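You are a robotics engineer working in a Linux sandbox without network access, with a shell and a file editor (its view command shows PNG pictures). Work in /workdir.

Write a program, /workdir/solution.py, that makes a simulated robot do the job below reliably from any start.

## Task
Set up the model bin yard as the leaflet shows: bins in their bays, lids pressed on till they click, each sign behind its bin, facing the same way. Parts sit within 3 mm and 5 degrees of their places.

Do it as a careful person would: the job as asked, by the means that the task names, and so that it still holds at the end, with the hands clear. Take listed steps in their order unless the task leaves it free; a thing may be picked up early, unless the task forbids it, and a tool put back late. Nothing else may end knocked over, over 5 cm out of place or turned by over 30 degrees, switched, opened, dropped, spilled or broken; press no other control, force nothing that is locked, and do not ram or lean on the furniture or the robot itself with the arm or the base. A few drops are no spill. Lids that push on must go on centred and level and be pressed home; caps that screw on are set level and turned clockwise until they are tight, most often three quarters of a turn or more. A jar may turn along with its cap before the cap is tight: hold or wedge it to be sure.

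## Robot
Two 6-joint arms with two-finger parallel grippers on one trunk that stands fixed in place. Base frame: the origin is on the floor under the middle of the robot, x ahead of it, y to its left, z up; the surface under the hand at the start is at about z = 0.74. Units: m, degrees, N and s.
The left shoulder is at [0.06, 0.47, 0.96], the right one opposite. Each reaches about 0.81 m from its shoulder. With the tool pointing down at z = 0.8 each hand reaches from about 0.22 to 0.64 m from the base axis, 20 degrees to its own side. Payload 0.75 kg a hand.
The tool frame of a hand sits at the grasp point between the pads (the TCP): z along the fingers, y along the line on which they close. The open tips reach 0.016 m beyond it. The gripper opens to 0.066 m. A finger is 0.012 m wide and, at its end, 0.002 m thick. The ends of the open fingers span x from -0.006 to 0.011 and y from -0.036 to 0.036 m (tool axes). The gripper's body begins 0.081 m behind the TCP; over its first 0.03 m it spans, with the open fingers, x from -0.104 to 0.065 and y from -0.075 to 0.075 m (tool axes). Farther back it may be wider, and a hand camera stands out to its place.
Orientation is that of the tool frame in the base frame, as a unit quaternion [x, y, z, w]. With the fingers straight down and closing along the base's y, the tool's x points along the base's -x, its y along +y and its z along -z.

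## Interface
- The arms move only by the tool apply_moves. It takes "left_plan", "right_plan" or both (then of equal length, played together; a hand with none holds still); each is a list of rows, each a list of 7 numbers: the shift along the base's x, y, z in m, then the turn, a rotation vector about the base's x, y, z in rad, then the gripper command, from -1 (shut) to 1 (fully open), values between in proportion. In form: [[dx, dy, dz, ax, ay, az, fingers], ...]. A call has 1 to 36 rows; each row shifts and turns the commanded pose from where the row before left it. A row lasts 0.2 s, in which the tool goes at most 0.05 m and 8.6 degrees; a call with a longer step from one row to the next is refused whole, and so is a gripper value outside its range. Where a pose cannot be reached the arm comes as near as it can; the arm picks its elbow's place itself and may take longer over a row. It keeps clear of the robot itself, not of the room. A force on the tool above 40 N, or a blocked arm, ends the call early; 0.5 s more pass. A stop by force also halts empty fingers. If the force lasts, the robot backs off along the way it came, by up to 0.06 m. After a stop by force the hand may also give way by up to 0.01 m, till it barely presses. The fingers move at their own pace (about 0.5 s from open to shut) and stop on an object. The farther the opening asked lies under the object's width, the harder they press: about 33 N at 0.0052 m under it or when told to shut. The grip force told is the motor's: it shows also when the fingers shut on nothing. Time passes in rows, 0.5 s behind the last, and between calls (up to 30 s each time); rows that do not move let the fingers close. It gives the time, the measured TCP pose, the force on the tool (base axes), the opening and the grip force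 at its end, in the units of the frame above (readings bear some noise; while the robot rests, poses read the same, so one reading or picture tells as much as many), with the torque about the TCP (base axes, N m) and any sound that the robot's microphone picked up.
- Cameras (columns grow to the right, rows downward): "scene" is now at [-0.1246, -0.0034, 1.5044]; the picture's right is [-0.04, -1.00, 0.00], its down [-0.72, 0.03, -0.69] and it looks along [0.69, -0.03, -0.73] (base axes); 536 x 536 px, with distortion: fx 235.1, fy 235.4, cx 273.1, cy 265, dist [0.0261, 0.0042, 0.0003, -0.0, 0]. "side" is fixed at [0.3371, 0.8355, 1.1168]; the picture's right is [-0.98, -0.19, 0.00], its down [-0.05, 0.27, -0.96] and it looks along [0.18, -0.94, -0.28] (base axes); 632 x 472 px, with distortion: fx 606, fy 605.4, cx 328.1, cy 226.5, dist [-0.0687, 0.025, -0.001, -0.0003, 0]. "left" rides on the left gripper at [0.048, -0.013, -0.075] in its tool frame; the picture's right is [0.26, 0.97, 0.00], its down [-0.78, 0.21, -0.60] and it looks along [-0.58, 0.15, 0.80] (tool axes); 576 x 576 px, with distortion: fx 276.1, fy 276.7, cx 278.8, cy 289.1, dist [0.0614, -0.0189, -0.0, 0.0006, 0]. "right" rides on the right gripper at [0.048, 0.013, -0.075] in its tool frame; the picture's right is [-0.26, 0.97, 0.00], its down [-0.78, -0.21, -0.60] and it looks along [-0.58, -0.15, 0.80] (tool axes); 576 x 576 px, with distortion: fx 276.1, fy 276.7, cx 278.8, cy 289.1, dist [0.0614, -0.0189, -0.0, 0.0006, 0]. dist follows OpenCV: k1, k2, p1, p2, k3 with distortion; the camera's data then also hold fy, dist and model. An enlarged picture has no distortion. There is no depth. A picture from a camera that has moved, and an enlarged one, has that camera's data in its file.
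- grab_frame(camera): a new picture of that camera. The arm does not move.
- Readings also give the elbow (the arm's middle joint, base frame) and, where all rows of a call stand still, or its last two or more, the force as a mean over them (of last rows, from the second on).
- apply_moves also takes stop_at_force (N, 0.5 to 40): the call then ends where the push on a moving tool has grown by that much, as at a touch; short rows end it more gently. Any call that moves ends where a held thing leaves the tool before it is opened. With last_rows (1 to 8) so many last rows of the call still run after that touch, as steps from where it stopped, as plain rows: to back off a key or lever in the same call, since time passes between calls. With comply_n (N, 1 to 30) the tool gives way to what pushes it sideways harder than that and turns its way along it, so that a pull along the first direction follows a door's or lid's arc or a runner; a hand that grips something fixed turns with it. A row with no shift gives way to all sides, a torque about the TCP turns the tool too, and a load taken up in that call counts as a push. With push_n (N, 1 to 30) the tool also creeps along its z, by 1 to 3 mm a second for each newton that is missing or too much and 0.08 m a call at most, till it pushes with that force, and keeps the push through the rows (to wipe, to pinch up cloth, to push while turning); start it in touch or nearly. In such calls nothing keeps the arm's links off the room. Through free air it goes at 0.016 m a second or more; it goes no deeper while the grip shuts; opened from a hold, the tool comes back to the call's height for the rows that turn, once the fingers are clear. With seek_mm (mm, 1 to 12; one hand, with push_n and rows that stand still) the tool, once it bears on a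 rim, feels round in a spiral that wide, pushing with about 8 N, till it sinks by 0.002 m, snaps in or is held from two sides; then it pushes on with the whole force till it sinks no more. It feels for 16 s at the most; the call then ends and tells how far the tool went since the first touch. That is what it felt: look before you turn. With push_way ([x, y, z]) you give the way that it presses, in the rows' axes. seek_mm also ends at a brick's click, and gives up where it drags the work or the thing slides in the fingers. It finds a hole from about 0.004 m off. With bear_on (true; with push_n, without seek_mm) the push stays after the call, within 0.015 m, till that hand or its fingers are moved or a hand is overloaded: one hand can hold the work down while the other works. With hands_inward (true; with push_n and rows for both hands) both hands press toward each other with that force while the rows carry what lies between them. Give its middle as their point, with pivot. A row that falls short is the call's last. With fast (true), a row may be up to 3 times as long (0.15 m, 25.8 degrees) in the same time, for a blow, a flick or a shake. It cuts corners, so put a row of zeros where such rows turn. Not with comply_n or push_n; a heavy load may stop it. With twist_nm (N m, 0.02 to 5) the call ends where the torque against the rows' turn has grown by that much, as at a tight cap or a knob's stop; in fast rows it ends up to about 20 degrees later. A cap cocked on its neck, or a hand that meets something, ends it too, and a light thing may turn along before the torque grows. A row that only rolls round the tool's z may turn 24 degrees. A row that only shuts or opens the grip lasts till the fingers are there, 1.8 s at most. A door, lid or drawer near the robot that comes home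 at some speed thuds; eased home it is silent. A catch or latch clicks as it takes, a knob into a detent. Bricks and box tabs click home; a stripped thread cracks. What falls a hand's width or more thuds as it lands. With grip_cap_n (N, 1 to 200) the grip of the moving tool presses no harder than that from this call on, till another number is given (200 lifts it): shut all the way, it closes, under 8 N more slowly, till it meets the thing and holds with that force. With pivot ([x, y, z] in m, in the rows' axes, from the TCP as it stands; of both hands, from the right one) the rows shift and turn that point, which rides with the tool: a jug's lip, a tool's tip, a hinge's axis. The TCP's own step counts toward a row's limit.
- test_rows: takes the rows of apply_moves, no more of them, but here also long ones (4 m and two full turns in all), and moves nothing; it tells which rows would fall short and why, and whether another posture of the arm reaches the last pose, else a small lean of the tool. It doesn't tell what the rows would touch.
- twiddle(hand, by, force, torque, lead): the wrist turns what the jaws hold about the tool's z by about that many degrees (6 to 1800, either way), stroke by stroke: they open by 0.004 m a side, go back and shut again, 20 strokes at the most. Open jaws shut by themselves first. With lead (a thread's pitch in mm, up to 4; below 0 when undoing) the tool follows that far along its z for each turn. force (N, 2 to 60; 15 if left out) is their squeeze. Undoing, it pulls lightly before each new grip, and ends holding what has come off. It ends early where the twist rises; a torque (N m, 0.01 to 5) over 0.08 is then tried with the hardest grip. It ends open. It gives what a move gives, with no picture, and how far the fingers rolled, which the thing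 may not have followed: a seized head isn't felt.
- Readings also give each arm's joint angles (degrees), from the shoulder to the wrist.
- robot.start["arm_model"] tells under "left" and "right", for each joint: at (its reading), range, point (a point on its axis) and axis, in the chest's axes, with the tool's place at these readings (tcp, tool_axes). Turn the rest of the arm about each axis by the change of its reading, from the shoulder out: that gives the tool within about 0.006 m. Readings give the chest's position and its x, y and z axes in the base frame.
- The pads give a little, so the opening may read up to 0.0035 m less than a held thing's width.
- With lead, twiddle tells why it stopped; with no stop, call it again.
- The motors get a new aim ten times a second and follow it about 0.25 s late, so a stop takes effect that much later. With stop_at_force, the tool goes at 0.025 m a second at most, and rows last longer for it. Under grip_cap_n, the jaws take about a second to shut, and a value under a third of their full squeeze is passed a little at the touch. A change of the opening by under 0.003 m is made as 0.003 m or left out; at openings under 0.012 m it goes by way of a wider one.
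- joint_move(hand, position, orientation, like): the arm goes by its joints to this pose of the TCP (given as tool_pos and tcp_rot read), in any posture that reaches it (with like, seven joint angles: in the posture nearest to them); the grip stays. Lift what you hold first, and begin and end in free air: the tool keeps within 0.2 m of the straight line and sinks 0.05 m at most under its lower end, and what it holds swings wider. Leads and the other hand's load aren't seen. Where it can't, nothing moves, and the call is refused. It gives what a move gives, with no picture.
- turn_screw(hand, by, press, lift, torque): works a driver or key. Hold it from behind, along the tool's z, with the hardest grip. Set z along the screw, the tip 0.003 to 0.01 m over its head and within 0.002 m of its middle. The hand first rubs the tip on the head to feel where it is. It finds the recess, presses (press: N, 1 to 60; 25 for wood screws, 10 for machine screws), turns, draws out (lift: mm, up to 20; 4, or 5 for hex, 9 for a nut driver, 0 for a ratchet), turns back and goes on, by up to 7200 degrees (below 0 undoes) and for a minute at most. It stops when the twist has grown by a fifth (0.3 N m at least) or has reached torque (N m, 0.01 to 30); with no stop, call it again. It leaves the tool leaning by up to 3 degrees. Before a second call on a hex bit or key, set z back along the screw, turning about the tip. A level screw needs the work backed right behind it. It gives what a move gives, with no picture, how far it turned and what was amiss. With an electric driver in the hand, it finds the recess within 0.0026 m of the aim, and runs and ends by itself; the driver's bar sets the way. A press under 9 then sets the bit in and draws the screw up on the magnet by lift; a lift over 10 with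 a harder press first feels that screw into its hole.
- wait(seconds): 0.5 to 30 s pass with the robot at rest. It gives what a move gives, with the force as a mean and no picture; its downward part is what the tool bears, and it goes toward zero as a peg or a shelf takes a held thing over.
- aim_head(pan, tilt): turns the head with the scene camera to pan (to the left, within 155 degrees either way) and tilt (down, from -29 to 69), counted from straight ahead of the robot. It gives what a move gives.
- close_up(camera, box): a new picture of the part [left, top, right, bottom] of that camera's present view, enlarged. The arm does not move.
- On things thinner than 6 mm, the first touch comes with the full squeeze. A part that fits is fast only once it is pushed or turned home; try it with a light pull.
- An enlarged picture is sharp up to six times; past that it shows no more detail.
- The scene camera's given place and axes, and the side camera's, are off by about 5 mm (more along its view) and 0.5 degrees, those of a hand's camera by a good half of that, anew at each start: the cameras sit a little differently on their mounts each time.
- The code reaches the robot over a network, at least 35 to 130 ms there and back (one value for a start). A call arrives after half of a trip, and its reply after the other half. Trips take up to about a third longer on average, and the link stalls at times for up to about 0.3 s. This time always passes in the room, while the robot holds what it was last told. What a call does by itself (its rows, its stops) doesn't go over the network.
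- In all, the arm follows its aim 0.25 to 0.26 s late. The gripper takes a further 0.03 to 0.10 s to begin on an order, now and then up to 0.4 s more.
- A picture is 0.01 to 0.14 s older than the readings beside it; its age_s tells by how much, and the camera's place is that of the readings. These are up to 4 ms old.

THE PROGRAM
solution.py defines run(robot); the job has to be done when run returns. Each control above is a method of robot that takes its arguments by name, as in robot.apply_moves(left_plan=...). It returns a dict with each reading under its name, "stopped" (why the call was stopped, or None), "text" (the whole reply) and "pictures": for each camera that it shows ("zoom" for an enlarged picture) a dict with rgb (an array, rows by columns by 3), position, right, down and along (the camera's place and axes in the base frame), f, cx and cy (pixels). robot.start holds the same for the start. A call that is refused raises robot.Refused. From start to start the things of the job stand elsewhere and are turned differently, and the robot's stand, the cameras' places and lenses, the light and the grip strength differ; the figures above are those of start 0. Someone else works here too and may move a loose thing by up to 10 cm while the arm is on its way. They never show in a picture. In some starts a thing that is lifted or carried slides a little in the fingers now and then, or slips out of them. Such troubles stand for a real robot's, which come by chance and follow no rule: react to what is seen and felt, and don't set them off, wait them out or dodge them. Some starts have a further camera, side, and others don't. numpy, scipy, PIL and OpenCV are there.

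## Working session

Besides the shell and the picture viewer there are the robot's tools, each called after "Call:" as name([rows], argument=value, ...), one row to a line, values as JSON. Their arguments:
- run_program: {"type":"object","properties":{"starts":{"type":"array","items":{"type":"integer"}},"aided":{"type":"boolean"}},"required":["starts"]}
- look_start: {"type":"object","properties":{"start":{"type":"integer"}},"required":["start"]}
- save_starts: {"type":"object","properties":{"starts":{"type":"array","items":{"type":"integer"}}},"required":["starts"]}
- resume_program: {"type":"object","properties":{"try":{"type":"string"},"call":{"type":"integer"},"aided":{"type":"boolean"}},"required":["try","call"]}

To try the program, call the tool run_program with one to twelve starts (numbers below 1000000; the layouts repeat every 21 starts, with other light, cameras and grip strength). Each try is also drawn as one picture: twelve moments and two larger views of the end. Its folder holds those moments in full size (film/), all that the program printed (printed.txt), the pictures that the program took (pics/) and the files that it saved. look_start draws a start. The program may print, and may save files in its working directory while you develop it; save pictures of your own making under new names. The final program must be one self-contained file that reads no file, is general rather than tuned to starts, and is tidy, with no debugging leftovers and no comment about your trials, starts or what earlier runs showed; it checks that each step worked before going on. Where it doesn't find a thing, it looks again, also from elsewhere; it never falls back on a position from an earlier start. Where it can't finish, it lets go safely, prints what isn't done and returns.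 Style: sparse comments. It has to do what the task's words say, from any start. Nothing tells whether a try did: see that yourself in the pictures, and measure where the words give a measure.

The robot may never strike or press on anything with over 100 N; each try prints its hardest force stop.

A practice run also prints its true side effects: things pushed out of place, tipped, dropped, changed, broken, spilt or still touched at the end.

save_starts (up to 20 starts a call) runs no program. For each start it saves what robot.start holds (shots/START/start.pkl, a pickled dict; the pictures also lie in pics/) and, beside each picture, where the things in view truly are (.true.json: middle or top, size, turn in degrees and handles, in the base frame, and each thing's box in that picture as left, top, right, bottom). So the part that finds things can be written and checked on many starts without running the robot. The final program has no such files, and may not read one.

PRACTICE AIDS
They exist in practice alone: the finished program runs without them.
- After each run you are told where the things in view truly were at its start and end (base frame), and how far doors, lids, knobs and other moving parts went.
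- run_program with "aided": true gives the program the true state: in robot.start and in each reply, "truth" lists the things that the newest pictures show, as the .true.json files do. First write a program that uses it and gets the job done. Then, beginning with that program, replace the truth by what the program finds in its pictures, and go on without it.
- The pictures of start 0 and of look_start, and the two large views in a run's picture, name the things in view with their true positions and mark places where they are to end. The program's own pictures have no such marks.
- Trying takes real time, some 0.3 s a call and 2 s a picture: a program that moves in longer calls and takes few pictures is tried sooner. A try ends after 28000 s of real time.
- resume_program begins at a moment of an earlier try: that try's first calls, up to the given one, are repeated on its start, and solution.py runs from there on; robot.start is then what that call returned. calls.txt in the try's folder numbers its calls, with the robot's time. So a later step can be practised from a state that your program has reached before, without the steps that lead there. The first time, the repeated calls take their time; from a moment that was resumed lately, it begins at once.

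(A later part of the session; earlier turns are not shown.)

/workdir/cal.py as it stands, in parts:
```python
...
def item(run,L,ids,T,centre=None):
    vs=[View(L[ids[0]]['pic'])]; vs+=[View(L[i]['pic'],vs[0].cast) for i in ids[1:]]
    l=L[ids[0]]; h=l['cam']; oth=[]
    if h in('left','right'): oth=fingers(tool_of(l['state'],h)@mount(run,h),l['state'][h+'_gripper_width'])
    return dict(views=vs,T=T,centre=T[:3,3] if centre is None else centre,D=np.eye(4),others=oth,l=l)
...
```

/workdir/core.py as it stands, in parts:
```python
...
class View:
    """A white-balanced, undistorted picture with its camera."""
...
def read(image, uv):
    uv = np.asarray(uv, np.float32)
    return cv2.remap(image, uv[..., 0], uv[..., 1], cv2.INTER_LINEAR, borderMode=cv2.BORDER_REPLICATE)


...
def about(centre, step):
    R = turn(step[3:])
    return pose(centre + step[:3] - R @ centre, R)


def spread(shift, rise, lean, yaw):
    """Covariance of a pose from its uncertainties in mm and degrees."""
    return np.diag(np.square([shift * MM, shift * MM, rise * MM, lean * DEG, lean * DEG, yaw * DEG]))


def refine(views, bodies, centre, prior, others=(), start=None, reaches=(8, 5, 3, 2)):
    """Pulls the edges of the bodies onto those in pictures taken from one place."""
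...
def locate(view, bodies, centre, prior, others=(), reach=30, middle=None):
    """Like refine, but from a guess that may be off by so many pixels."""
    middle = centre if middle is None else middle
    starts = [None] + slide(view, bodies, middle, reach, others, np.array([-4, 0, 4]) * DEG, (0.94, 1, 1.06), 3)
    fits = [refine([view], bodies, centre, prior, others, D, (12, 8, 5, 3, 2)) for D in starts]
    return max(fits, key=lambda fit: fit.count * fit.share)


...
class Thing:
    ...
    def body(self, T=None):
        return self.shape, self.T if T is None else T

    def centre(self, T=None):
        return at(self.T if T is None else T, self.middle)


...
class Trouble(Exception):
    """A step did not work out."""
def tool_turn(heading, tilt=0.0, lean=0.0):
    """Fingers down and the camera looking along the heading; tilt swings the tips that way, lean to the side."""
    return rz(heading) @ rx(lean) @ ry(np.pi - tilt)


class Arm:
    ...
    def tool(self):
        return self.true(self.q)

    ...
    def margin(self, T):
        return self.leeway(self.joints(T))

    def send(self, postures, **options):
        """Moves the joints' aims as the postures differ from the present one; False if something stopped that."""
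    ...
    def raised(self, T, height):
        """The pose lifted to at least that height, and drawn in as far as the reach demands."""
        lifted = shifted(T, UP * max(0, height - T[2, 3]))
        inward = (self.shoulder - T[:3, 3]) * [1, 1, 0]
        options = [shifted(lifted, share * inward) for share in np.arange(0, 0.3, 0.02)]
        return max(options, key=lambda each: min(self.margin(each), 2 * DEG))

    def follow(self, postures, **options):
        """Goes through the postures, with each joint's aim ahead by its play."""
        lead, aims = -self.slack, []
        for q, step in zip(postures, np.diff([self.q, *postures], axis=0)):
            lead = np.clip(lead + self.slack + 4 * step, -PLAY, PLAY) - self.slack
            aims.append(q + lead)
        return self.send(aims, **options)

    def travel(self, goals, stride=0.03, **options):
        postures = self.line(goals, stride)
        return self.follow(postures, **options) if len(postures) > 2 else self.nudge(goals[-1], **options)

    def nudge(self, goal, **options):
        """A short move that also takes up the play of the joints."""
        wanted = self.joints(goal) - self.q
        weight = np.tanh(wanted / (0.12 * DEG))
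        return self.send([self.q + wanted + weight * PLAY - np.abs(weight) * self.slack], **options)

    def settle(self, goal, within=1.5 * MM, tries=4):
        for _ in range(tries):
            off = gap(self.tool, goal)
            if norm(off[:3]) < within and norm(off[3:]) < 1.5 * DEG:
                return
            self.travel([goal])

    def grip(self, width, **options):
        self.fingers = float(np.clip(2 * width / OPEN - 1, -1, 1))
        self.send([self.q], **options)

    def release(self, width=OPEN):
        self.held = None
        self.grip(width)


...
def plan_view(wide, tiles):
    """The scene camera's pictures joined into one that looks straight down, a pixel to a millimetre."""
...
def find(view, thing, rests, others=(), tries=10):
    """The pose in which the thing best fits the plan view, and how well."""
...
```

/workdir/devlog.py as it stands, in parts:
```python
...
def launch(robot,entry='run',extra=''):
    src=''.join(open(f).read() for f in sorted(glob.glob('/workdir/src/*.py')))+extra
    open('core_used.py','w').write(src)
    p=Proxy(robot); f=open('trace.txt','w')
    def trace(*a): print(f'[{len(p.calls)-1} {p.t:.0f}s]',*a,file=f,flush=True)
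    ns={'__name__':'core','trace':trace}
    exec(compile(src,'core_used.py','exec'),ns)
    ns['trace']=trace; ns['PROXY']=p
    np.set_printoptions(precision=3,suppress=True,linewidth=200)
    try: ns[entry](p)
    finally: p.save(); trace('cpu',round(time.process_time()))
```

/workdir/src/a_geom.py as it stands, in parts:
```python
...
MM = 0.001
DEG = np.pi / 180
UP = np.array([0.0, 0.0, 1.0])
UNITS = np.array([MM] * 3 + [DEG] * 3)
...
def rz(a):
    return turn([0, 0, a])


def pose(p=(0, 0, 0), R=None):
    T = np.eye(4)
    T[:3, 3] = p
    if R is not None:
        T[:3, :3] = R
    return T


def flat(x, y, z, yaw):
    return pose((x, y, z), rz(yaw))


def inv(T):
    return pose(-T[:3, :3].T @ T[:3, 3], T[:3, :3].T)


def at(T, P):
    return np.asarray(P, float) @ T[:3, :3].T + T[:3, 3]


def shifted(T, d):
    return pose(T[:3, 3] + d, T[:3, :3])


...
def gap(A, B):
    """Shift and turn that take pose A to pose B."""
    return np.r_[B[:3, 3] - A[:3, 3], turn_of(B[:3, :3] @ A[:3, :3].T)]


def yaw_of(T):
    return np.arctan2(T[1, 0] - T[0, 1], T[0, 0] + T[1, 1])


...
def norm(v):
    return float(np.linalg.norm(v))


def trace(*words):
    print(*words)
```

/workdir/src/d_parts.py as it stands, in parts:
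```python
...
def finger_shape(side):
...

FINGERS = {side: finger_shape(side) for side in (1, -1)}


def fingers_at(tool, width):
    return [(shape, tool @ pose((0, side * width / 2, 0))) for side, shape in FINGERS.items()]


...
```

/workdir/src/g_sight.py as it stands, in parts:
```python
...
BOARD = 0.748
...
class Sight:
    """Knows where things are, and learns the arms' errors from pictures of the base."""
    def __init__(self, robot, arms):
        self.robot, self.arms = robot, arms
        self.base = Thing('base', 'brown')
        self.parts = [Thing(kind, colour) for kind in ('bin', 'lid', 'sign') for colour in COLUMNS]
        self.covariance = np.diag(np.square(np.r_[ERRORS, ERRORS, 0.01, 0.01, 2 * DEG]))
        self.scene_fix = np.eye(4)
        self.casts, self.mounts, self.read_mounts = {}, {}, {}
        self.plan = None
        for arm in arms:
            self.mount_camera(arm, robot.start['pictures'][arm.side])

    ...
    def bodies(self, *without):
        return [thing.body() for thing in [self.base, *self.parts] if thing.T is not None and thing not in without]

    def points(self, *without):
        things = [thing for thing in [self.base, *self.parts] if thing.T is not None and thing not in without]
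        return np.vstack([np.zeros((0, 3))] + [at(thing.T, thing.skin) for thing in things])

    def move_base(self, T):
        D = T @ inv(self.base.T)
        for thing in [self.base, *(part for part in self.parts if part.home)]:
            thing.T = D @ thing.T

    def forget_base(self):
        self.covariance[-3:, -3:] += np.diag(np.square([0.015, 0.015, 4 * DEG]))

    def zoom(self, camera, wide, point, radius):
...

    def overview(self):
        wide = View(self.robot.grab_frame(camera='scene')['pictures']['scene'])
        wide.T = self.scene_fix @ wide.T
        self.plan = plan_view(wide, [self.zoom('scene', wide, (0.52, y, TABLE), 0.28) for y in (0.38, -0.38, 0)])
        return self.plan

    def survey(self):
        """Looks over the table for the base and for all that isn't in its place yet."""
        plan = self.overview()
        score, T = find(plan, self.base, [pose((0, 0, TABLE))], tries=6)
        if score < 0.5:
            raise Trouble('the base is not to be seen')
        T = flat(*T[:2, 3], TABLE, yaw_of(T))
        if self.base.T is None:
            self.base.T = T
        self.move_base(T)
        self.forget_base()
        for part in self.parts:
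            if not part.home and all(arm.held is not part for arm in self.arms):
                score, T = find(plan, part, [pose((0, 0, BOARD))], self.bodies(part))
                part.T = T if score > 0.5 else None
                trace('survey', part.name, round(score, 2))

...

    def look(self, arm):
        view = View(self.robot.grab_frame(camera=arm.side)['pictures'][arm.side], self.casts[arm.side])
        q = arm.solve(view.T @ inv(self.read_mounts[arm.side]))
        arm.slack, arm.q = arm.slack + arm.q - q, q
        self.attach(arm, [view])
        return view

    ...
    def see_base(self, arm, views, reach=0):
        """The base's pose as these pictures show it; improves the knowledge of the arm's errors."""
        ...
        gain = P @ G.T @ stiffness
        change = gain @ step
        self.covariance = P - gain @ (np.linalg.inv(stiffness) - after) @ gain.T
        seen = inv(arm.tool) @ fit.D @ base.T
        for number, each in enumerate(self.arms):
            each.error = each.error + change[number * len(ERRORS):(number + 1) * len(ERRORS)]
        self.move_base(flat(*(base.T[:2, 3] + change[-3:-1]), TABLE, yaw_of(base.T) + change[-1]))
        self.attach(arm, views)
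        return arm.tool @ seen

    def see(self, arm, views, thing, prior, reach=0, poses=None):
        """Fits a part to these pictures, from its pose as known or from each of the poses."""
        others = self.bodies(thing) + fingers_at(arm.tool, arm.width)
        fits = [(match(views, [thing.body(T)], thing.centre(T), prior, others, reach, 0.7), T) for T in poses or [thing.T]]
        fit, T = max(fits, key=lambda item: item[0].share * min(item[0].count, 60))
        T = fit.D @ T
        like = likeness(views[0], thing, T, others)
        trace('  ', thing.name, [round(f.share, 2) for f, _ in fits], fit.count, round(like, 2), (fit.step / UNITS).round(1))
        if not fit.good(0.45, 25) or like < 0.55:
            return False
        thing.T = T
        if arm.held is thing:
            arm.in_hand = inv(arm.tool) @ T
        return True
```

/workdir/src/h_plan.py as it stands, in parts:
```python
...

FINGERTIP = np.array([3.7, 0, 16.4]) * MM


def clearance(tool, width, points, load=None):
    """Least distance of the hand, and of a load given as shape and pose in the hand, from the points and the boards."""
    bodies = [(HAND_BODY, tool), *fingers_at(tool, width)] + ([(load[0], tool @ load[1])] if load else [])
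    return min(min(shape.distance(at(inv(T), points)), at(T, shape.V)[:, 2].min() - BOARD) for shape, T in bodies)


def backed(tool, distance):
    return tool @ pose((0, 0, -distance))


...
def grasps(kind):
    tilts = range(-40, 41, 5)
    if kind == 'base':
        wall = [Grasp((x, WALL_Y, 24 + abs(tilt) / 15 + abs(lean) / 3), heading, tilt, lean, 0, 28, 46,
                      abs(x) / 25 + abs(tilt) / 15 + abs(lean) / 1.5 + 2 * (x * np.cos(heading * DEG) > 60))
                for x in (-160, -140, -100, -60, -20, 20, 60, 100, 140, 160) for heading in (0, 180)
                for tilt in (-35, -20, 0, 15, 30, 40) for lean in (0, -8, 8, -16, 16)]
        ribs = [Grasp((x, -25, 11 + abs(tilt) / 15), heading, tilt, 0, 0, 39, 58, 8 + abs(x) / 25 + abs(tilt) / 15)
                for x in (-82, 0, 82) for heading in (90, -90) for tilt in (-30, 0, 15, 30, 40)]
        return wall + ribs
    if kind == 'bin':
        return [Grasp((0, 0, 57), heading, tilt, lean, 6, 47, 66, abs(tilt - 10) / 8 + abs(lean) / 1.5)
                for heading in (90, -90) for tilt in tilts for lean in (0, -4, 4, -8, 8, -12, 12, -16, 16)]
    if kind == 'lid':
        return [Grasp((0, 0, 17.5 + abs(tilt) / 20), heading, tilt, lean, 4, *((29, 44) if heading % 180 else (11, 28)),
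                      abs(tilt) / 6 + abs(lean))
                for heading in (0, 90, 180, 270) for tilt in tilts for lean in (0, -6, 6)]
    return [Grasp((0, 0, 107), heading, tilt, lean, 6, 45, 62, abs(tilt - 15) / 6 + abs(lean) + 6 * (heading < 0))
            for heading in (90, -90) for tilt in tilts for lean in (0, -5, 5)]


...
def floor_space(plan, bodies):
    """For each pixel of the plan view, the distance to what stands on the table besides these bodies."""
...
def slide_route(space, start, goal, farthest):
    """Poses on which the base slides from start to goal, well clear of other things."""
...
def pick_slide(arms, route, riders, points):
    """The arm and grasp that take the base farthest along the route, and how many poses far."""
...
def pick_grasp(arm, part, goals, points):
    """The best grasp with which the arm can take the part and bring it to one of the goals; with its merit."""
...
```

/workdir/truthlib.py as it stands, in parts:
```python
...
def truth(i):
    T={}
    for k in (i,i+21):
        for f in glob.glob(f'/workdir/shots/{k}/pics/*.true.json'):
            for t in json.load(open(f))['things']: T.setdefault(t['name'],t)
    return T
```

```bash
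cd /workdir && python3 - <<'EOF'
s=open('src/h_plan.py').read()
s=s.replace('''def clearance(tool, width, points, load=None):
    """Least distance of the hand, and of a load given as shape and pose in the hand, from the points and the boards."""''','''def clearance(tool, width, points, load=None, floor=TABLE):
    """Least distance of the hand, and of a load given as shape and pose in the hand, from the points and the floor."""''')
s=s.replace("[:, 2].min() - BOARD)","[:, 2].min() - floor)")
s=s.replace("39, 58, 8 + abs(x) / 25","39, 58, 4 + abs(x) / 25")
s+='''

def pick_flight(arm, goal, points):
    """Postures that bring the hand to the goal, as low as is safe."""
    load = (arm.held.shape, arm.in_hand) if arm.held else None

    def room(T):
        return clearance(T, arm.width, points, load, TABLE + 0.02)

    ends = [(T[:3, 3], room(T)) for T in (arm.tool, goal)]
    best = (-np.inf, None)
    for height in (0, 0.87, 0.91, 0.95, 0.99, 1.03, 1.07):
        if height and height < min(arm.tool[2, 3], goal[2, 3]):
            continue
        via = [arm.raised(T, height) for T in (arm.tool, goal) if T[2, 3] < height]
        postures = arm.swing(via + [goal])
        spare = min(room(T) - min(0.028, *(near - 2 * MM + 0.3 * norm(T[:3, 3] - p) for p, near in ends))
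                    for T in map(arm.true, postures))
        best = max(best, (spare, postures), key=lambda item: item[0])
        if spare > 0:
            break
    return best[1]


def viewpoints(arm, target, height):
    """Reachable poses at that height in which the hand's camera faces the target, the most natural first."""
    toward = np.arctan2(*(target - arm.shoulder)[1::-1])
    found = []
    for swing, tilt in ((0, 0), (-55, 15), (55, 10), (0, -20), (0, 20), (-25, 20), (25, 20), (0, 35)):
        heading = toward + swing * DEG
        away = (height + 0.075 - target[2]) * np.tan((tilt + 28) * DEG) - 0.05
        T = pose((*(target - rz(heading)[:, 0] * away)[:2], height), tool_turn(heading, tilt * DEG))
        if arm.margin(T) > 4 * DEG:
            found.append(T)
    return found
'''
open('src/h_plan.py','w').write(s)
s=open('src/g_sight.py').read()
a=s.index("    def survey(self)"); b=s.index("    def look(self")
s=s[:a]+'''    def find_base(self):
        score, T = find(self.overview(), self.base, [pose((0, 0, TABLE))], tries=6)
        trace('find base', round(score, 2))
        if score < 0.5:
            raise Trouble('the base is not to be seen')
        T = flat(*T[:2, 3], TABLE, yaw_of(T))
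        if self.base.T is None:
            self.base.T = T
        self.move_base(T)
        self.forget_base()

    def find_parts(self):
        """Searches the latest plan view for all that isn't in its place yet."""
        for part in self.parts:
            if not part.home and all(arm.held is not part for arm in self.arms):
                score, T = find(self.plan, part, [pose((0, 0, BOARD))], self.bodies(part))
                part.T = T if score > 0.5 else None
                trace('survey', part.name, round(score, 2), miss(part))

    def mend_scene_camera(self):
        """Corrects the scene camera's place so that the latest plan view shows the base where the hands saw it."""
        plan = self.plan
        fit = locate(plan, [self.base.body()], plan.T[:3, 3], spread(5, 6, 0.5, 0.5), self.bodies(self.base), 24, self.base.centre())
        trace('mend', fit.share, fit.count, fit.step / UNITS)
        if fit.good():
            self.scene_fix = inv(fit.D) @ self.scene_fix
            self.lay_out()

'''+s[b:]
a=s.index("    def overview(self)"); b=s.index("    def find_base(self")
s=s[:a]+'''    def overview(self):
        wide = View(self.robot.grab_frame(camera='scene')['pictures']['scene'])
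        self.scene = wide.T, [wide] + [self.zoom('scene', wide, (0.52, y, TABLE), 0.28) for y in (0.38, -0.38, 0)]
        return self.lay_out()

    def lay_out(self):
        T, views = self.scene
        for view in views:
            view.T = self.scene_fix @ T
        self.plan = plan_view(views[0], views[1:])
        return self.plan

'''+s[b:]
s=s.replace("self.plan = None","self.scene = self.plan = None")
s=s.replace("""        return arm.tool @ seen
""","""        trace('    ->', miss(base), (arm.error[:6] / DEG).round(1))
        return arm.tool @ seen
""")
s=s.replace("""        thing.T = T
        if arm.held""","""        thing.T = T
        trace('    ->', miss(thing))
        if arm.held""")
open('src/g_sight.py','w').write(s)
s=open('src/a_geom.py').read()
s+='''

def miss(thing):
    return ''
'''
open('src/a_geom.py','w').write(s)
s=open('devlog.py').read()
s=s.replace("    ns['trace']=trace;","    ns['trace']=trace; ns['miss']=lambda th: miss(p,th,ns);")
s+='''
COL=('blue','yellow','red','green')
NAMES={'base':'bin yard base',**{f'{c} bin':f'{c} model bin' for c in COL},**{f'{c} lid':f'{c} bin lid' for c in COL},
 'blue sign':'apple core sign','yellow sign':'cracked cup sign','red sign':'light bulb sign','green sign':'bottle sign'}
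def miss(p,th,ns):
    tr=p.truth.get(NAMES[th.name])
    if tr is None or th.T is None: return ''
    c=ns['at'](th.T,(th.shape.V.min(0)+th.shape.V.max(0))/2); y=(np.degrees(ns['yaw_of'](th.T))-tr['yaw']+180)%360-180
    if th.kind=='lid': y=(y+90)%180-90
    return f"err{((c-tr['centre'])*1e3).round(1)} yaw {y:.1f} tilt {np.degrees(ns['lean_of'](th.T)):.1f}/{tr['tilt']}"+('' if tr['call']>=len(p.calls)-3 else ' (old)')
'''
open('devlog.py','w').write(s)
EOF
cat > src/i_job.py <<'EOF'


# ---------------------------------------------------------------- the job

# where the base has to stand for an arm to work on it
STATIONS = {'left': flat(0.325, 0.15, TABLE, -90 * DEG), 'right': flat(0.325, -0.15, TABLE, -90 * DEG)}
# a part's place on the base, and how deep it sinks in from the rim
PLACES = {'bin': (-18.1, SLAB - 8), 'lid': (-18.1, SLAB - 8 + 72), 'sign': (WALL_Y, WALL - 20)}
DEPTHS = {'bin': 8 * MM, 'lid': 4 * MM, 'sign': 20 * MM}


def place_of(part):
    return pose(np.array([COLUMNS[part.colour], *PLACES[part.kind]]) * MM)


class Job:
    def __init__(self, robot):
        self.robot = robot
        self.arms = [Arm(robot, side) for side in STATIONS]
        self.sight = Sight(robot, self.arms)
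        self.base, self.parts = self.sight.base, self.sight.parts
        self.known = []

    def part(self, kind, colour):
        return next(part for part in self.parts if (part.kind, part.colour) == (kind, colour))

    def fly(self, arm, goal):
        if not arm.follow(pick_flight(arm, goal, self.sight.points(arm.held))):
            raise Trouble(f'the {arm.side} arm was stopped on its way')

    def park(self, *arms):
        for arm in arms:
            if norm(gap(arm.tool, arm.rest)[:3]) > 0.03:
                self.fly(arm, arm.rest)

    def use(self, arm):
        self.park(*(other for other in self.arms if other is not arm))

    def study_base(self, arm, looks):
        """Looks at the base from several sides."""
        self.use(arm)
        good = 0
        for T in viewpoints(arm, self.base.centre(), 0.93):
            self.fly(arm, T)
            good += self.sight.see_base(arm, [self.sight.look(arm)], 25 if good else 50) is not None
            if good == looks:
                break
        if not good:
            raise Trouble('the base is not where it was')
        if good > 1 and arm not in self.known:
            self.known.append(arm)

    def nearest(self, point):
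        return min(self.arms, key=lambda arm: norm(arm.shoulder - point))

    def survey(self):
        self.park(*self.arms)
        self.sight.find_base()
        if not self.known:
            self.study_base(self.nearest(self.base.centre()), 3)
            self.sight.mend_scene_camera()
        self.sight.find_parts()

    def bring_base(self, station):
        """Slides the base over the table to the station."""
        sight, base = self.sight, self.base
        space = floor_space(sight.plan, sight.bodies(*(part for part in self.parts if not part.home)))
        for _ in range(6):
            off = gap(base.T, station)
            trace('base off', off / UNITS)
            if norm(off[:2]) < 0.025 and abs(off[5]) < 8 * DEG:
                return
            riders = [part for part in self.parts if part.home]
            route = slide_route(space, base.T, station, max(0.6, at(base.T, base.shape.V)[:, 0].max() + 0.015))
            aboard = at(inv(base.T), sight.points(base, *(part for part in self.parts if not part.home)))
            arm, grasp, count = pick_slide(self.arms, route, aboard, sight.points(base, *riders))
            trace('slide', arm.side, at(grasp.T, FINGERTIP) / MM, grasp.T[:3, 2], count, len(route))
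            self.use(arm)
            if arm not in self.known:
                self.study_base(arm, 3)
            self.slide_base(arm, grasp, route[:count])
            self.study_base(self.nearest(base.centre()) if not viewpoints(arm, base.centre(), 0.93) else arm, 1)
        raise Trouble('the base does not come to its station')

    def slide_base(self, arm, grasp, route):
        sight, base = self.sight, self.base
        arm.grip(grasp.opening)
        self.fly(arm, backed(base.T @ grasp.T, 0.04))
        sight.see_base(arm, [sight.look(arm)])
        arm.settle(backed(base.T @ grasp.T, 0.025), 2 * MM)
        arm.settle(base.T @ grasp.T, 2 * MM)
        self.seize(arm, base, grasp)
        try:
            arm.travel([T @ inv(arm.in_hand) for T in route[2::2] + route[-1:]], 0.015)
        finally:
            sight.move_base(arm.tool @ arm.in_hand)
            sight.move_base(flat(*base.T[:2, 3], TABLE, yaw_of(base.T)))
            sight.forget_base()
            trace('slid', miss(base), arm.force)
            arm.release(grasp.opening)
            arm.travel([backed(arm.tool, 0.045)])

    def seize(self, arm, thing, grasp):
        arm.grip(0, grip_cap_n=100)
        trace('grip', thing.name, arm.width, (gap(arm.tool, thing.T @ grasp.T) / UNITS).round(1))
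        if abs(arm.width - grasp.width) > 4.5 * MM:
            arm.release(grasp.opening)
            arm.travel([backed(arm.tool, 0.05)])
            raise Trouble(f'the fingers missed the {thing.name}')
        arm.held, arm.held_width, arm.in_hand = thing, arm.width, inv(arm.tool) @ thing.T

    def goals(self, part):
        T = self.base.T @ place_of(part)
        return [T, T @ flat(0, 0, 0, np.pi)] if part.kind == 'lid' else [T]

    def take(self, arm, part, grasp):
        sight = self.sight
        if abs(arm.width - grasp.opening) > 2 * MM:
            arm.grip(grasp.opening)
        for reach in (45, 0, 0):
            hover = backed(part.T @ grasp.T, 0.05)
            self.fly(arm, hover)
            if not sight.see(arm, [sight.look(arm)], part, spread(6, 2, 0.7, 4), reach):
                raise Trouble(f'the {part.name} is not where it was')
            off = gap(arm.tool, backed(part.T @ grasp.T, 0.05))
            if norm(off[:3]) < 9 * MM and norm(off[3:]) < 5 * DEG:
                break
        arm.travel([backed(part.T @ grasp.T, 0.035)])
        arm.travel([part.T @ grasp.T], 0.012)
        arm.settle(part.T @ grasp.T, 1.5 * MM, 2)
        self.seize(arm, part, grasp)
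        arm.in_hand[1, 3] -= at(inv(arm.tool), part.centre())[1]
        arm.travel([shifted(arm.tool, UP * 0.035)], 0.01)
        if not sight.see(arm, [sight.look(arm)], part, spread(2, 2, 4, 3), 16):
            raise Trouble(f'the {part.name} is not seen in the hand')

    def aim(self, arm, part, goal, prior):
        """Looks at the base and the held part; gives the pose in which the part would sit home."""
        sight = self.sight
        wide = sight.look(arm)
        base = sight.see_base(arm, [wide])
        if base is None:
            raise Trouble('the base is not where it was')
        if not sight.see(arm, [wide], part, prior):
            raise Trouble(f'the {part.name} is not seen in the hand')
        return min((base @ inv(self.base.T) @ T for T in self.goals(part)), key=lambda T: norm(gap(T, goal)[3:]))

    def put(self, arm, part, goal):
        depth = DEPTHS[part.kind]
        self.fly(arm, shifted(goal, UP * (depth + 0.025)) @ inv(arm.in_hand))
        goal = self.aim(arm, part, goal, spread(2, 2, 3, 2))
        for _ in range(3):
            arm.settle(shifted(goal, UP * (depth + 0.005)) @ inv(arm.in_hand), 0.7 * MM, 2)
            goal = self.aim(arm, part, goal, spread(1, 1, 1, 1))
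            off = gap(part.T, goal)
            trace('above', (off / UNITS).round(1))
            if norm(off[:2]) < 1.5 * MM and norm(off[3:]) < 1.5 * DEG:
                break
        arm.nudge(shifted(goal, UP * (depth - 0.002)) @ inv(arm.in_hand))
        trace('rim', (gap(arm.tool @ arm.in_hand, goal) / UNITS).round(1), arm.force)
        arm.nudge(shifted(goal, UP * -0.003) @ inv(arm.in_hand))
        trace('down', (gap(arm.tool @ arm.in_hand, goal) / UNITS).round(1), arm.force)
        goal = self.aim(arm, part, goal, spread(1, 1, 1, 1))
        trace('seen', (gap(part.T, goal) / UNITS).round(1))
        if gap(goal, part.T)[2] > 2.5 * MM or part.kind == 'lid':
            arm.send([arm.q] * 3, push_n=20 if part.kind == 'lid' else 8, seek_mm=3, push_way=[0, 0, -1])
            trace('sought', (gap(arm.tool @ arm.in_hand, goal) / UNITS).round(1), arm.force)
            goal = self.aim(arm, part, goal, spread(1, 1, 1, 1))
            trace('seen', (gap(part.T, goal) / UNITS).round(1))
        arm.release(arm.held_width + 0.012)
        arm.travel([backed(arm.tool, 0.05)])
        part.home = True
        wide = self.sight.look(arm)
        self.sight.see_base(arm, [wide])
        self.sight.see(arm, [wide], part, spread(2, 2, 2, 2))
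        trace('placed', part.name, (gap(part.T, self.base.T @ place_of(part)) / UNITS).round(1))

    def work(self, kinds=('bin', 'lid', 'sign')):
        self.survey()
        for kind in kinds:
            while todo := [part for part in self.parts if part.kind == kind and not part.home]:
                arm = self.nearest(todo[0].centre())
                if norm(gap(self.base.T, STATIONS[arm.side])[:2]) > 0.04:
                    self.bring_base(STATIONS[arm.side])
                    self.study_base(arm, 4)
                plans = [(*pick_grasp(arm, part, self.goals(part), self.sight.points(part)), part) for part in todo]
                merit, grasp, goal, part = max(plans, key=lambda plan: plan[0])
                trace('TAKE', part.name, merit, grasp.T[:3, 2])
                self.use(arm)
                self.take(arm, part, grasp)
                self.put(arm, part, goal)
        self.park(*self.arms)


def run(robot):
    Job(robot).work()
EOF
cat > solution.py <<'EOF'
import sys; sys.path.insert(0,'/workdir')
import devlog
def run(robot):
    devlog.launch(robot)
EOF
./py -c "import core"
```

```text
(no output)
```

Call:
run_program(starts=[4], aided=true)

```text
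start 4: the program crashed; ended at 121 s after 61 calls; force stops 0; side effects: none; picture: runs/012_start4/film.png
truly, at the start (base frame, m): bin yard base middle [0.558, -0.04, 0.76], turned 57.0 degrees; blue model bin middle [0.638, 0.36, 0.786], turned -75.0 degrees; apple core sign middle [0.69, -0.302, 0.815], turned -90.0 degrees; yellow model bin middle [0.526, 0.342, 0.786], turned -163.0 degrees; cracked cup sign middle [0.63, -0.402, 0.815], turned -90.0 degrees; red model bin middle [0.647, 0.254, 0.786], turned 12.0 degrees; light bulb sign middle [0.63, -0.302, 0.815], turned -90.0 degrees; green model bin middle [0.542, 0.236, 0.786], turned -93.0 degrees; bottle sign middle [0.69, -0.402, 0.815], turned -90.0 degrees; blue bin lid middle [0.486, -0.402, 0.76], turned -90.0 degrees; yellow bin lid middle [0.573, -0.402, 0.76], turned -90.0 degrees; red bin lid middle [0.486, -0.302, 0.76], turned -90.0 degrees; green bin lid middle [0.573, -0.302, 0.76], turned -90.0 degrees; model bin board middle [0.586, 0.298, 0.744], turned -83.0 degrees
truly, at the end (base frame, m): bin yard base middle [0.333, 0.131, 0.76], turned -64.0 degrees; blue model bin middle [0.638, 0.36, 0.786], turned -75.0 degrees; apple core sign middle [0.69, -0.302, 0.815], turned -90.0 degrees; yellow model bin middle [0.526, 0.342, 0.786], turned -163.0 degrees; cracked cup sign middle [0.63, -0.402, 0.815], turned -90.0 degrees; red model bin middle [0.647, 0.254, 0.786], turned 12.0 degrees; light bulb sign middle [0.63, -0.302, 0.815], turned -90.0 degrees; green model bin middle [0.542, 0.236, 0.786], turned -93.0 degrees; bottle sign middle [0.69, -0.402, 0.815], turned -90.0 degrees; blue bin lid middle [0.486, -0.402, 0.76], turned -90.0 degrees;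 yellow bin lid middle [0.573, -0.402, 0.76], turned -90.0 degrees; red bin lid middle [0.486, -0.302, 0.76], turned -90.0 degrees; green bin lid middle [0.573, -0.302, 0.76], turned -90.0 degrees; lid and sign board middle [0.585, -0.352, 0.755], turned -90.0 degrees
Traceback (most recent call last):
  File "solution.py", line 4, in run
    devlog.launch(robot)
    ~~~~~~~~~~~~~^^^^^^^
  File "/workdir/devlog.py", line 55, in launch
    try: ns[entry](p)
         ~~~~~~~~~^^^
  File "core_used.py", line 1394, in run
    Job(robot).work()
    ~~~~~~~~~~~~~~~^^
  File "core_used.py", line 1382, in work
    self.bring_base(STATIONS[arm.side])
    ~~~~~~~~~~~~~~~^^^^^^^^^^^^^^^^^^^^
  File "core_used.py", line 1280, in bring_base
    self.study_base(self.nearest(base.centre()) if not viewpoints(arm, base.centre(), 0.93) else arm, 1)
    ~~~~~~~~~~~~~~~^^^^^^^^^^^^^^^^^^^^^^^^^^^^^^^^^^^^^^^^^^^^^^^^^^^^^^^^^^^^^^^^^^^^^^^^^^^^^^^^^^^^^
  File "core_used.py", line 1247, in study_base
    raise Trouble('the base is not where it was')
core.Trouble: the base is not where it was
```

```bash
cd /workdir && cut -c1-170 runs/012_start4/trace.txt
```

```text
[6 8s] find base 0.96
[8 14s]   base right 0.94 476 [ -5.2 -10.3  -1.5  -0.8   1.1  -3.6]
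[8 14s]     -> err[  2.2 -10.8   0. ] yaw -2.2 tilt 0.0/0 [ 0.3 -0.  -0.1 -0.6 -1.3 -1.1]
[10 18s]   base right 0.95 534 [ 7.3  3.1 -1.1  0.1  0.9  0.2]
[10 18s]     -> err[ 7.9 -1.5  0. ] yaw -0.1 tilt 0.0/0 [ 0.  -0.   0.1 -0.6 -2.2 -3.4]
[12 20s]   base right 0.96 503 [ 0.9 -0.7 -0.1 -0.1 -0.  -0. ]
[12 20s]     -> err[ 8.  -0.2  0. ] yaw 0.1 tilt 0.0/0 [ 0.2  0.1  0.1 -0.8 -2.4 -3.4]
[12 20s] mend 0.9519331243469175 911 [-7.173  2.175 -4.693  0.47  -0.578 -0.654]
[12 20s] survey blue bin 0.76 err[ 6.3  1.1 -0.3] yaw 0.9 tilt 0.0/0
[12 20s] survey yellow bin 0.9 err[ 6.9  0.4 -0.5] yaw 0.6 tilt 0.1/0
[12 20s] survey red bin 0.67 err[ 6.8  0.6 -0.2] yaw 0.9 tilt 0.1/0
[12 20s] survey green bin 0.82 err[ 8.1  0.6 -0.3] yaw 1.0 tilt 0.2/0
[12 20s] survey blue lid 0.93 err[10.1 -0.5 -0. ] yaw 0.3 tilt 0.2/0
[12 20s] survey yellow lid 0.91 err[10.  -0.3 -0. ] yaw 0.2 tilt 0.2/0
[12 20s] survey red lid 0.87 err[ 9.8 -0.4 -0.2] yaw 0.3 tilt 0.1/0
[12 20s] survey green lid 0.91 err[ 9.7 -0.1 -0.1] yaw 0.3 tilt 0.2/0
[12 20s] survey blue sign 0.73 err[12.9 -0.7 -2.2] yaw 0.9 tilt 0.1/0
[12 20s] survey yellow sign 0.8 err[12.2 -1.2 -1.8] yaw -0.1 tilt 0.1/0
[12 20s] survey red sign 0.87 err[12.5 -1.  -2.2] yaw 0.9 tilt 0.1/0
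[12 20s] survey green sign 0.79 err[12.9 -1.2 -2. ] yaw 1.3 tilt 0.0/0
[12 20s] base off [-240.97   190.228    0.      -0.      -0.    -147.111]
[12 20s] slide right [-60.  58.  26.] [ 0.5    0.    -0.866] 15 37
[15 37s]   base right 0.96 701 [ 0.1 -0.3  0.3 -0.   0.  -0.1]
[15 37s]     -> err[ 8.2 -0.5  0. ] yaw 0.0 tilt 0.0/0 [ 0.1  0.   0.  -0.8 -2.3 -3.4]
[21 42s] grip base 0.0276 [-0.7 -1.7 -0.2 -0.1  0.2  0. ]
[22 45s] slid err[  3.7 -13.7   0. ] yaw -9.7 tilt 0.0/0 [ -9.5 -19.1   6.2]
[26 51s]   base right 0.97 500 [25.3 -8.9 -0.2 -0.   0.  10.3]
[26 51s]     -> err[ 9.1  2.6 -0. ] yaw 0.7 tilt 0.0/0 [ 0.2  0.1 -0.  -0.8 -2.3 -3.4]
[26 51s] base off [-160.102  135.367    0.       0.      -0.    -104.728]
[26 51s] slide left [-20.  58.  24.] [ 0.  0. -1.] 27 27
[29 60s]   base left 0.96 711 [-6.3 -0.1 -3.   2.9 -0.9 -0.9]
[29 60s]     -> err[ 8.4  2.7 -0. ] yaw 0.8 tilt 0.0/0 [ 1.4 -0.2 -0.1 -2.5 -0.9  1. ]
[31 64s]   base left 0.96 442 [ 0.1 -1.2  0.2  0.   0.2 -0.2]
[31 64s]     -> err[ 8.9  2.2 -0. ] yaw 0.7 tilt 0.0/0 [ 1.5 -0.1 -0.2 -2.5 -1.1  1.1]
[33 71s]   base left 0.99 664 [ 0.8 -0.3 -0.   0.  -0.1  0. ]
[33 71s]     -> err[ 9.3  1.7 -0. ] yaw 0.7 tilt 0.0/0 [ 1.4 -0.  -0.3 -2.5 -1.1  1.1]
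[36 74s]   base left 0.98 504 [ 0.1  0.4  0.2 -0.  -0.  -0. ]
[36 74s]     -> err[ 9.2  1.8 -0. ] yaw 0.8 tilt 0.0/0 [ 1.4 -0.  -0.3 -2.5 -1.1  1. ]
[44 81s] grip base 0.0276 [-0.8 -0.2 -0.6 -0.  -0.1  0.2]
[45 87s] slid err[-5.4 20.  -0. ] yaw -21.6 tilt 0.0/0 [11.8 -7.5 -4.7]
[49 92s]   base left 0.12 76 [26.3 -2.1  0.   0.  -0.   5. ]
[51 96s]   base left 0.16 92 [41.9 -3.9  0.4 -0.1  0.   4.8]
[53 103s]   base left 0.13 90 [ 13.8 -25.3   0.1  -0.   -0.    4.9]
[55 107s]   base left 0.1 76 [30.8  3.5 -0.   0.  -0.   5.3]
[57 111s]   base left 0.16 70 [ -3.1 -20.1  -0.4   0.    0.    5.9]
[59 115s]   base left 0.13 55 [ 9.6 -4.2 -0.5  0.1 -0.   7.6]
[61 120s]   base left 0.19 109 [-36.3 -35.2  -0.5  -0.    0.   -4.1]
[61 120s] cpu 21
```

View /workdir/runs/012_start4/film.png

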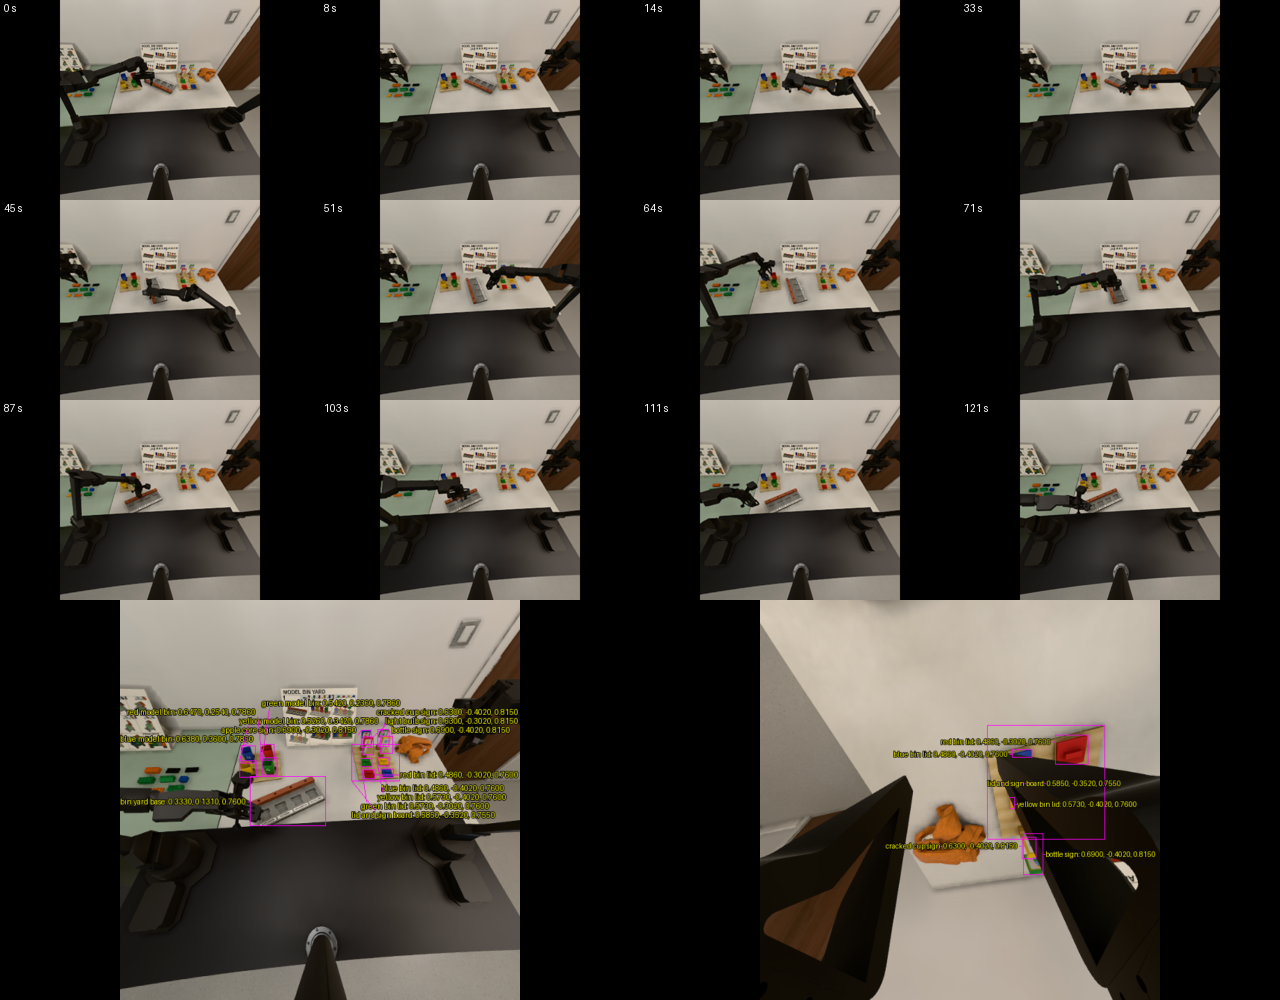

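```bash
cd /workdir && python3 - <<'EOF'
s=open('src/g_sight.py').read()
s=s.replace('''        D = T @ inv(self.base.T)
''','''        D = flat(*T[:2, 3], TABLE, yaw_of(T)) @ inv(self.base.T)
''')
s=s.replace('''        T = flat(*T[:2, 3], TABLE, yaw_of(T))
        if self.base.T is None:
            self.base.T = T
''','''        if self.base.T is None:
            self.base.T = np.eye(4)
''')
s=s.replace('''    def see(self, arm''','''    def track_base(self, arm):
        """Finds the held base again, which turns between the fingers as it drags on the table."""
        view, tip = self.look(arm), at(arm.tool, FINGERTIP)
        best = (0, arm.tool @ arm.in_hand)
        for angle in (0, -6, 6, -12, 12, -18, 18, -24, 24):
            self.move_base(about(tip, np.r_[0, 0, 0, UP * angle * DEG]) @ arm.tool @ arm.in_hand)
            others = self.bodies(self.base) + fingers_at(arm.tool, arm.width)
            fit = refine([view], [self.base.body()], tip, spread(6, 2, 0.5, 5), others, reaches=(22, 14, 8, 5, 3, 2))
            if fit.good(0.6, 50) and fit.share > best[0]:
                best = fit.share, fit.D @ self.base.T
            if best[0] > 0.85:
                break
        self.move_base(best[1])
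        self.forget_base()
        trace('  track', round(best[0], 2), angle, miss(self.base), arm.width, arm.force, (gap(arm.tool @ arm.in_hand, self.base.T) / UNITS).round(1))
        arm.in_hand = inv(arm.tool) @ self.base.T
        return best[0] > 0

    def see(self, arm''')
open('src/g_sight.py','w').write(s)
s=open('src/i_job.py').read()
a=s.index("        try:\n            arm.travel([T @ inv(arm.in_hand) for T in route"); b=s.index("    def seize")
s=s[:a]+'''        try:
            for stretch in np.array_split(route[1:], (len(route) + 4) // 6) + [route[-1:]]:
                goals = [T @ inv(arm.in_hand) for T in stretch]
                if min(map(arm.margin, goals)) < 0:
                    break
                free = arm.travel(goals, 0.015)
                if not sight.track_base(arm) or not free:
                    break
        finally:
            arm.release(grasp.opening)
            arm.travel([backed(arm.tool, 0.045)])
            sight.forget_base()

'''+s[b:]
open('src/i_job.py','w').write(s)
s=open('src/h_plan.py').read()
s=s.replace("FINGERTIP = np.array([3.7, 0, 16.4]) * MM\n\n\n","")
open('src/h_plan.py','w').write(s)
s=open('src/d_parts.py').read()
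s=s.replace("FINGERS = {side: finger_shape(side) for side in (1, -1)}\n","FINGERS = {side: finger_shape(side) for side in (1, -1)}\nFINGERTIP = np.array([3.7, 0, 16.4]) * MM\n")
open('src/d_parts.py','w').write(s)
EOF
./py -c "import core"
```

```text
(no output)
```

Call:
run_program(starts=[4], aided=true)

```text
start 4: the program crashed; ended at 162 s after 111 calls; force stops 0; side effects: none; picture: runs/013_start4/film.png
truly, at the start (base frame, m): bin yard base middle [0.558, -0.04, 0.76], turned 57.0 degrees; blue model bin middle [0.638, 0.36, 0.786], turned -75.0 degrees; apple core sign middle [0.69, -0.302, 0.815], turned -90.0 degrees; yellow model bin middle [0.526, 0.342, 0.786], turned -163.0 degrees; cracked cup sign middle [0.63, -0.402, 0.815], turned -90.0 degrees; red model bin middle [0.647, 0.254, 0.786], turned 12.0 degrees; light bulb sign middle [0.63, -0.302, 0.815], turned -90.0 degrees; green model bin middle [0.542, 0.236, 0.786], turned -93.0 degrees; bottle sign middle [0.69, -0.402, 0.815], turned -90.0 degrees; blue bin lid middle [0.486, -0.402, 0.76], turned -90.0 degrees; yellow bin lid middle [0.573, -0.402, 0.76], turned -90.0 degrees; red bin lid middle [0.486, -0.302, 0.76], turned -90.0 degrees; green bin lid middle [0.573, -0.302, 0.76], turned -90.0 degrees; model bin board middle [0.586, 0.298, 0.744], turned -83.0 degrees
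truly, at the end (base frame, m): bin yard base middle [0.452, 0.039, 0.76], turned -33.0 degrees; blue model bin middle [0.638, 0.36, 0.786], turned -75.0 degrees; apple core sign middle [0.69, -0.302, 0.815], turned -90.0 degrees; yellow model bin middle [0.526, 0.342, 0.786], turned -163.0 degrees; cracked cup sign middle [0.63, -0.402, 0.815], turned -90.0 degrees; red model bin middle [0.647, 0.254, 0.786], turned 12.0 degrees; light bulb sign middle [0.63, -0.302, 0.815], turned -90.0 degrees; green model bin middle [0.542, 0.236, 0.786], turned -93.0 degrees; bottle sign middle [0.69, -0.402, 0.815], turned -90.0 degrees; blue bin lid middle [0.486, -0.402, 0.76], turned -90.0 degrees; yellow bin lid middle [0.573, -0.402, 0.76], turned -90.0 degrees; red bin lid middle [0.486, -0.302, 0.76], turned -90.0 degrees; green bin lid middle [0.573, -0.302, 0.76], turned -90.0 degrees; model bin board middle [0.586, 0.298, 0.744], turned -83.0 degrees; lid and sign board middle [0.585, -0.352, 0.755], turned -90.0 degrees
Traceback (most recent call last):
  File "solution.py", line 4, in run
    devlog.launch(robot)
    ~~~~~~~~~~~~~^^^^^^^
  File "/workdir/devlog.py", line 55, in launch
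    try: ns[entry](p)
         ~~~~~~~~~^^^
  File "core_used.py", line 1412, in run
    Job(robot).work()
    ~~~~~~~~~~~~~~~^^
  File "core_used.py", line 1400, in work
    self.bring_base(STATIONS[arm.side])
    ~~~~~~~~~~~~~~~^^^^^^^^^^^^^^^^^^^^
  File "core_used.py", line 1295, in bring_base
    self.study_base(self.nearest(base.centre()) if not viewpoints(arm, base.centre(), 0.93) else arm, 1)
    ~~~~~~~~~~~~~~~^^^^^^^^^^^^^^^^^^^^^^^^^^^^^^^^^^^^^^^^^^^^^^^^^^^^^^^^^^^^^^^^^^^^^^^^^^^^^^^^^^^^^
  File "core_used.py", line 1262, in study_base
    raise Trouble('the base is not where it was')
core.Trouble: the base is not where it was
```

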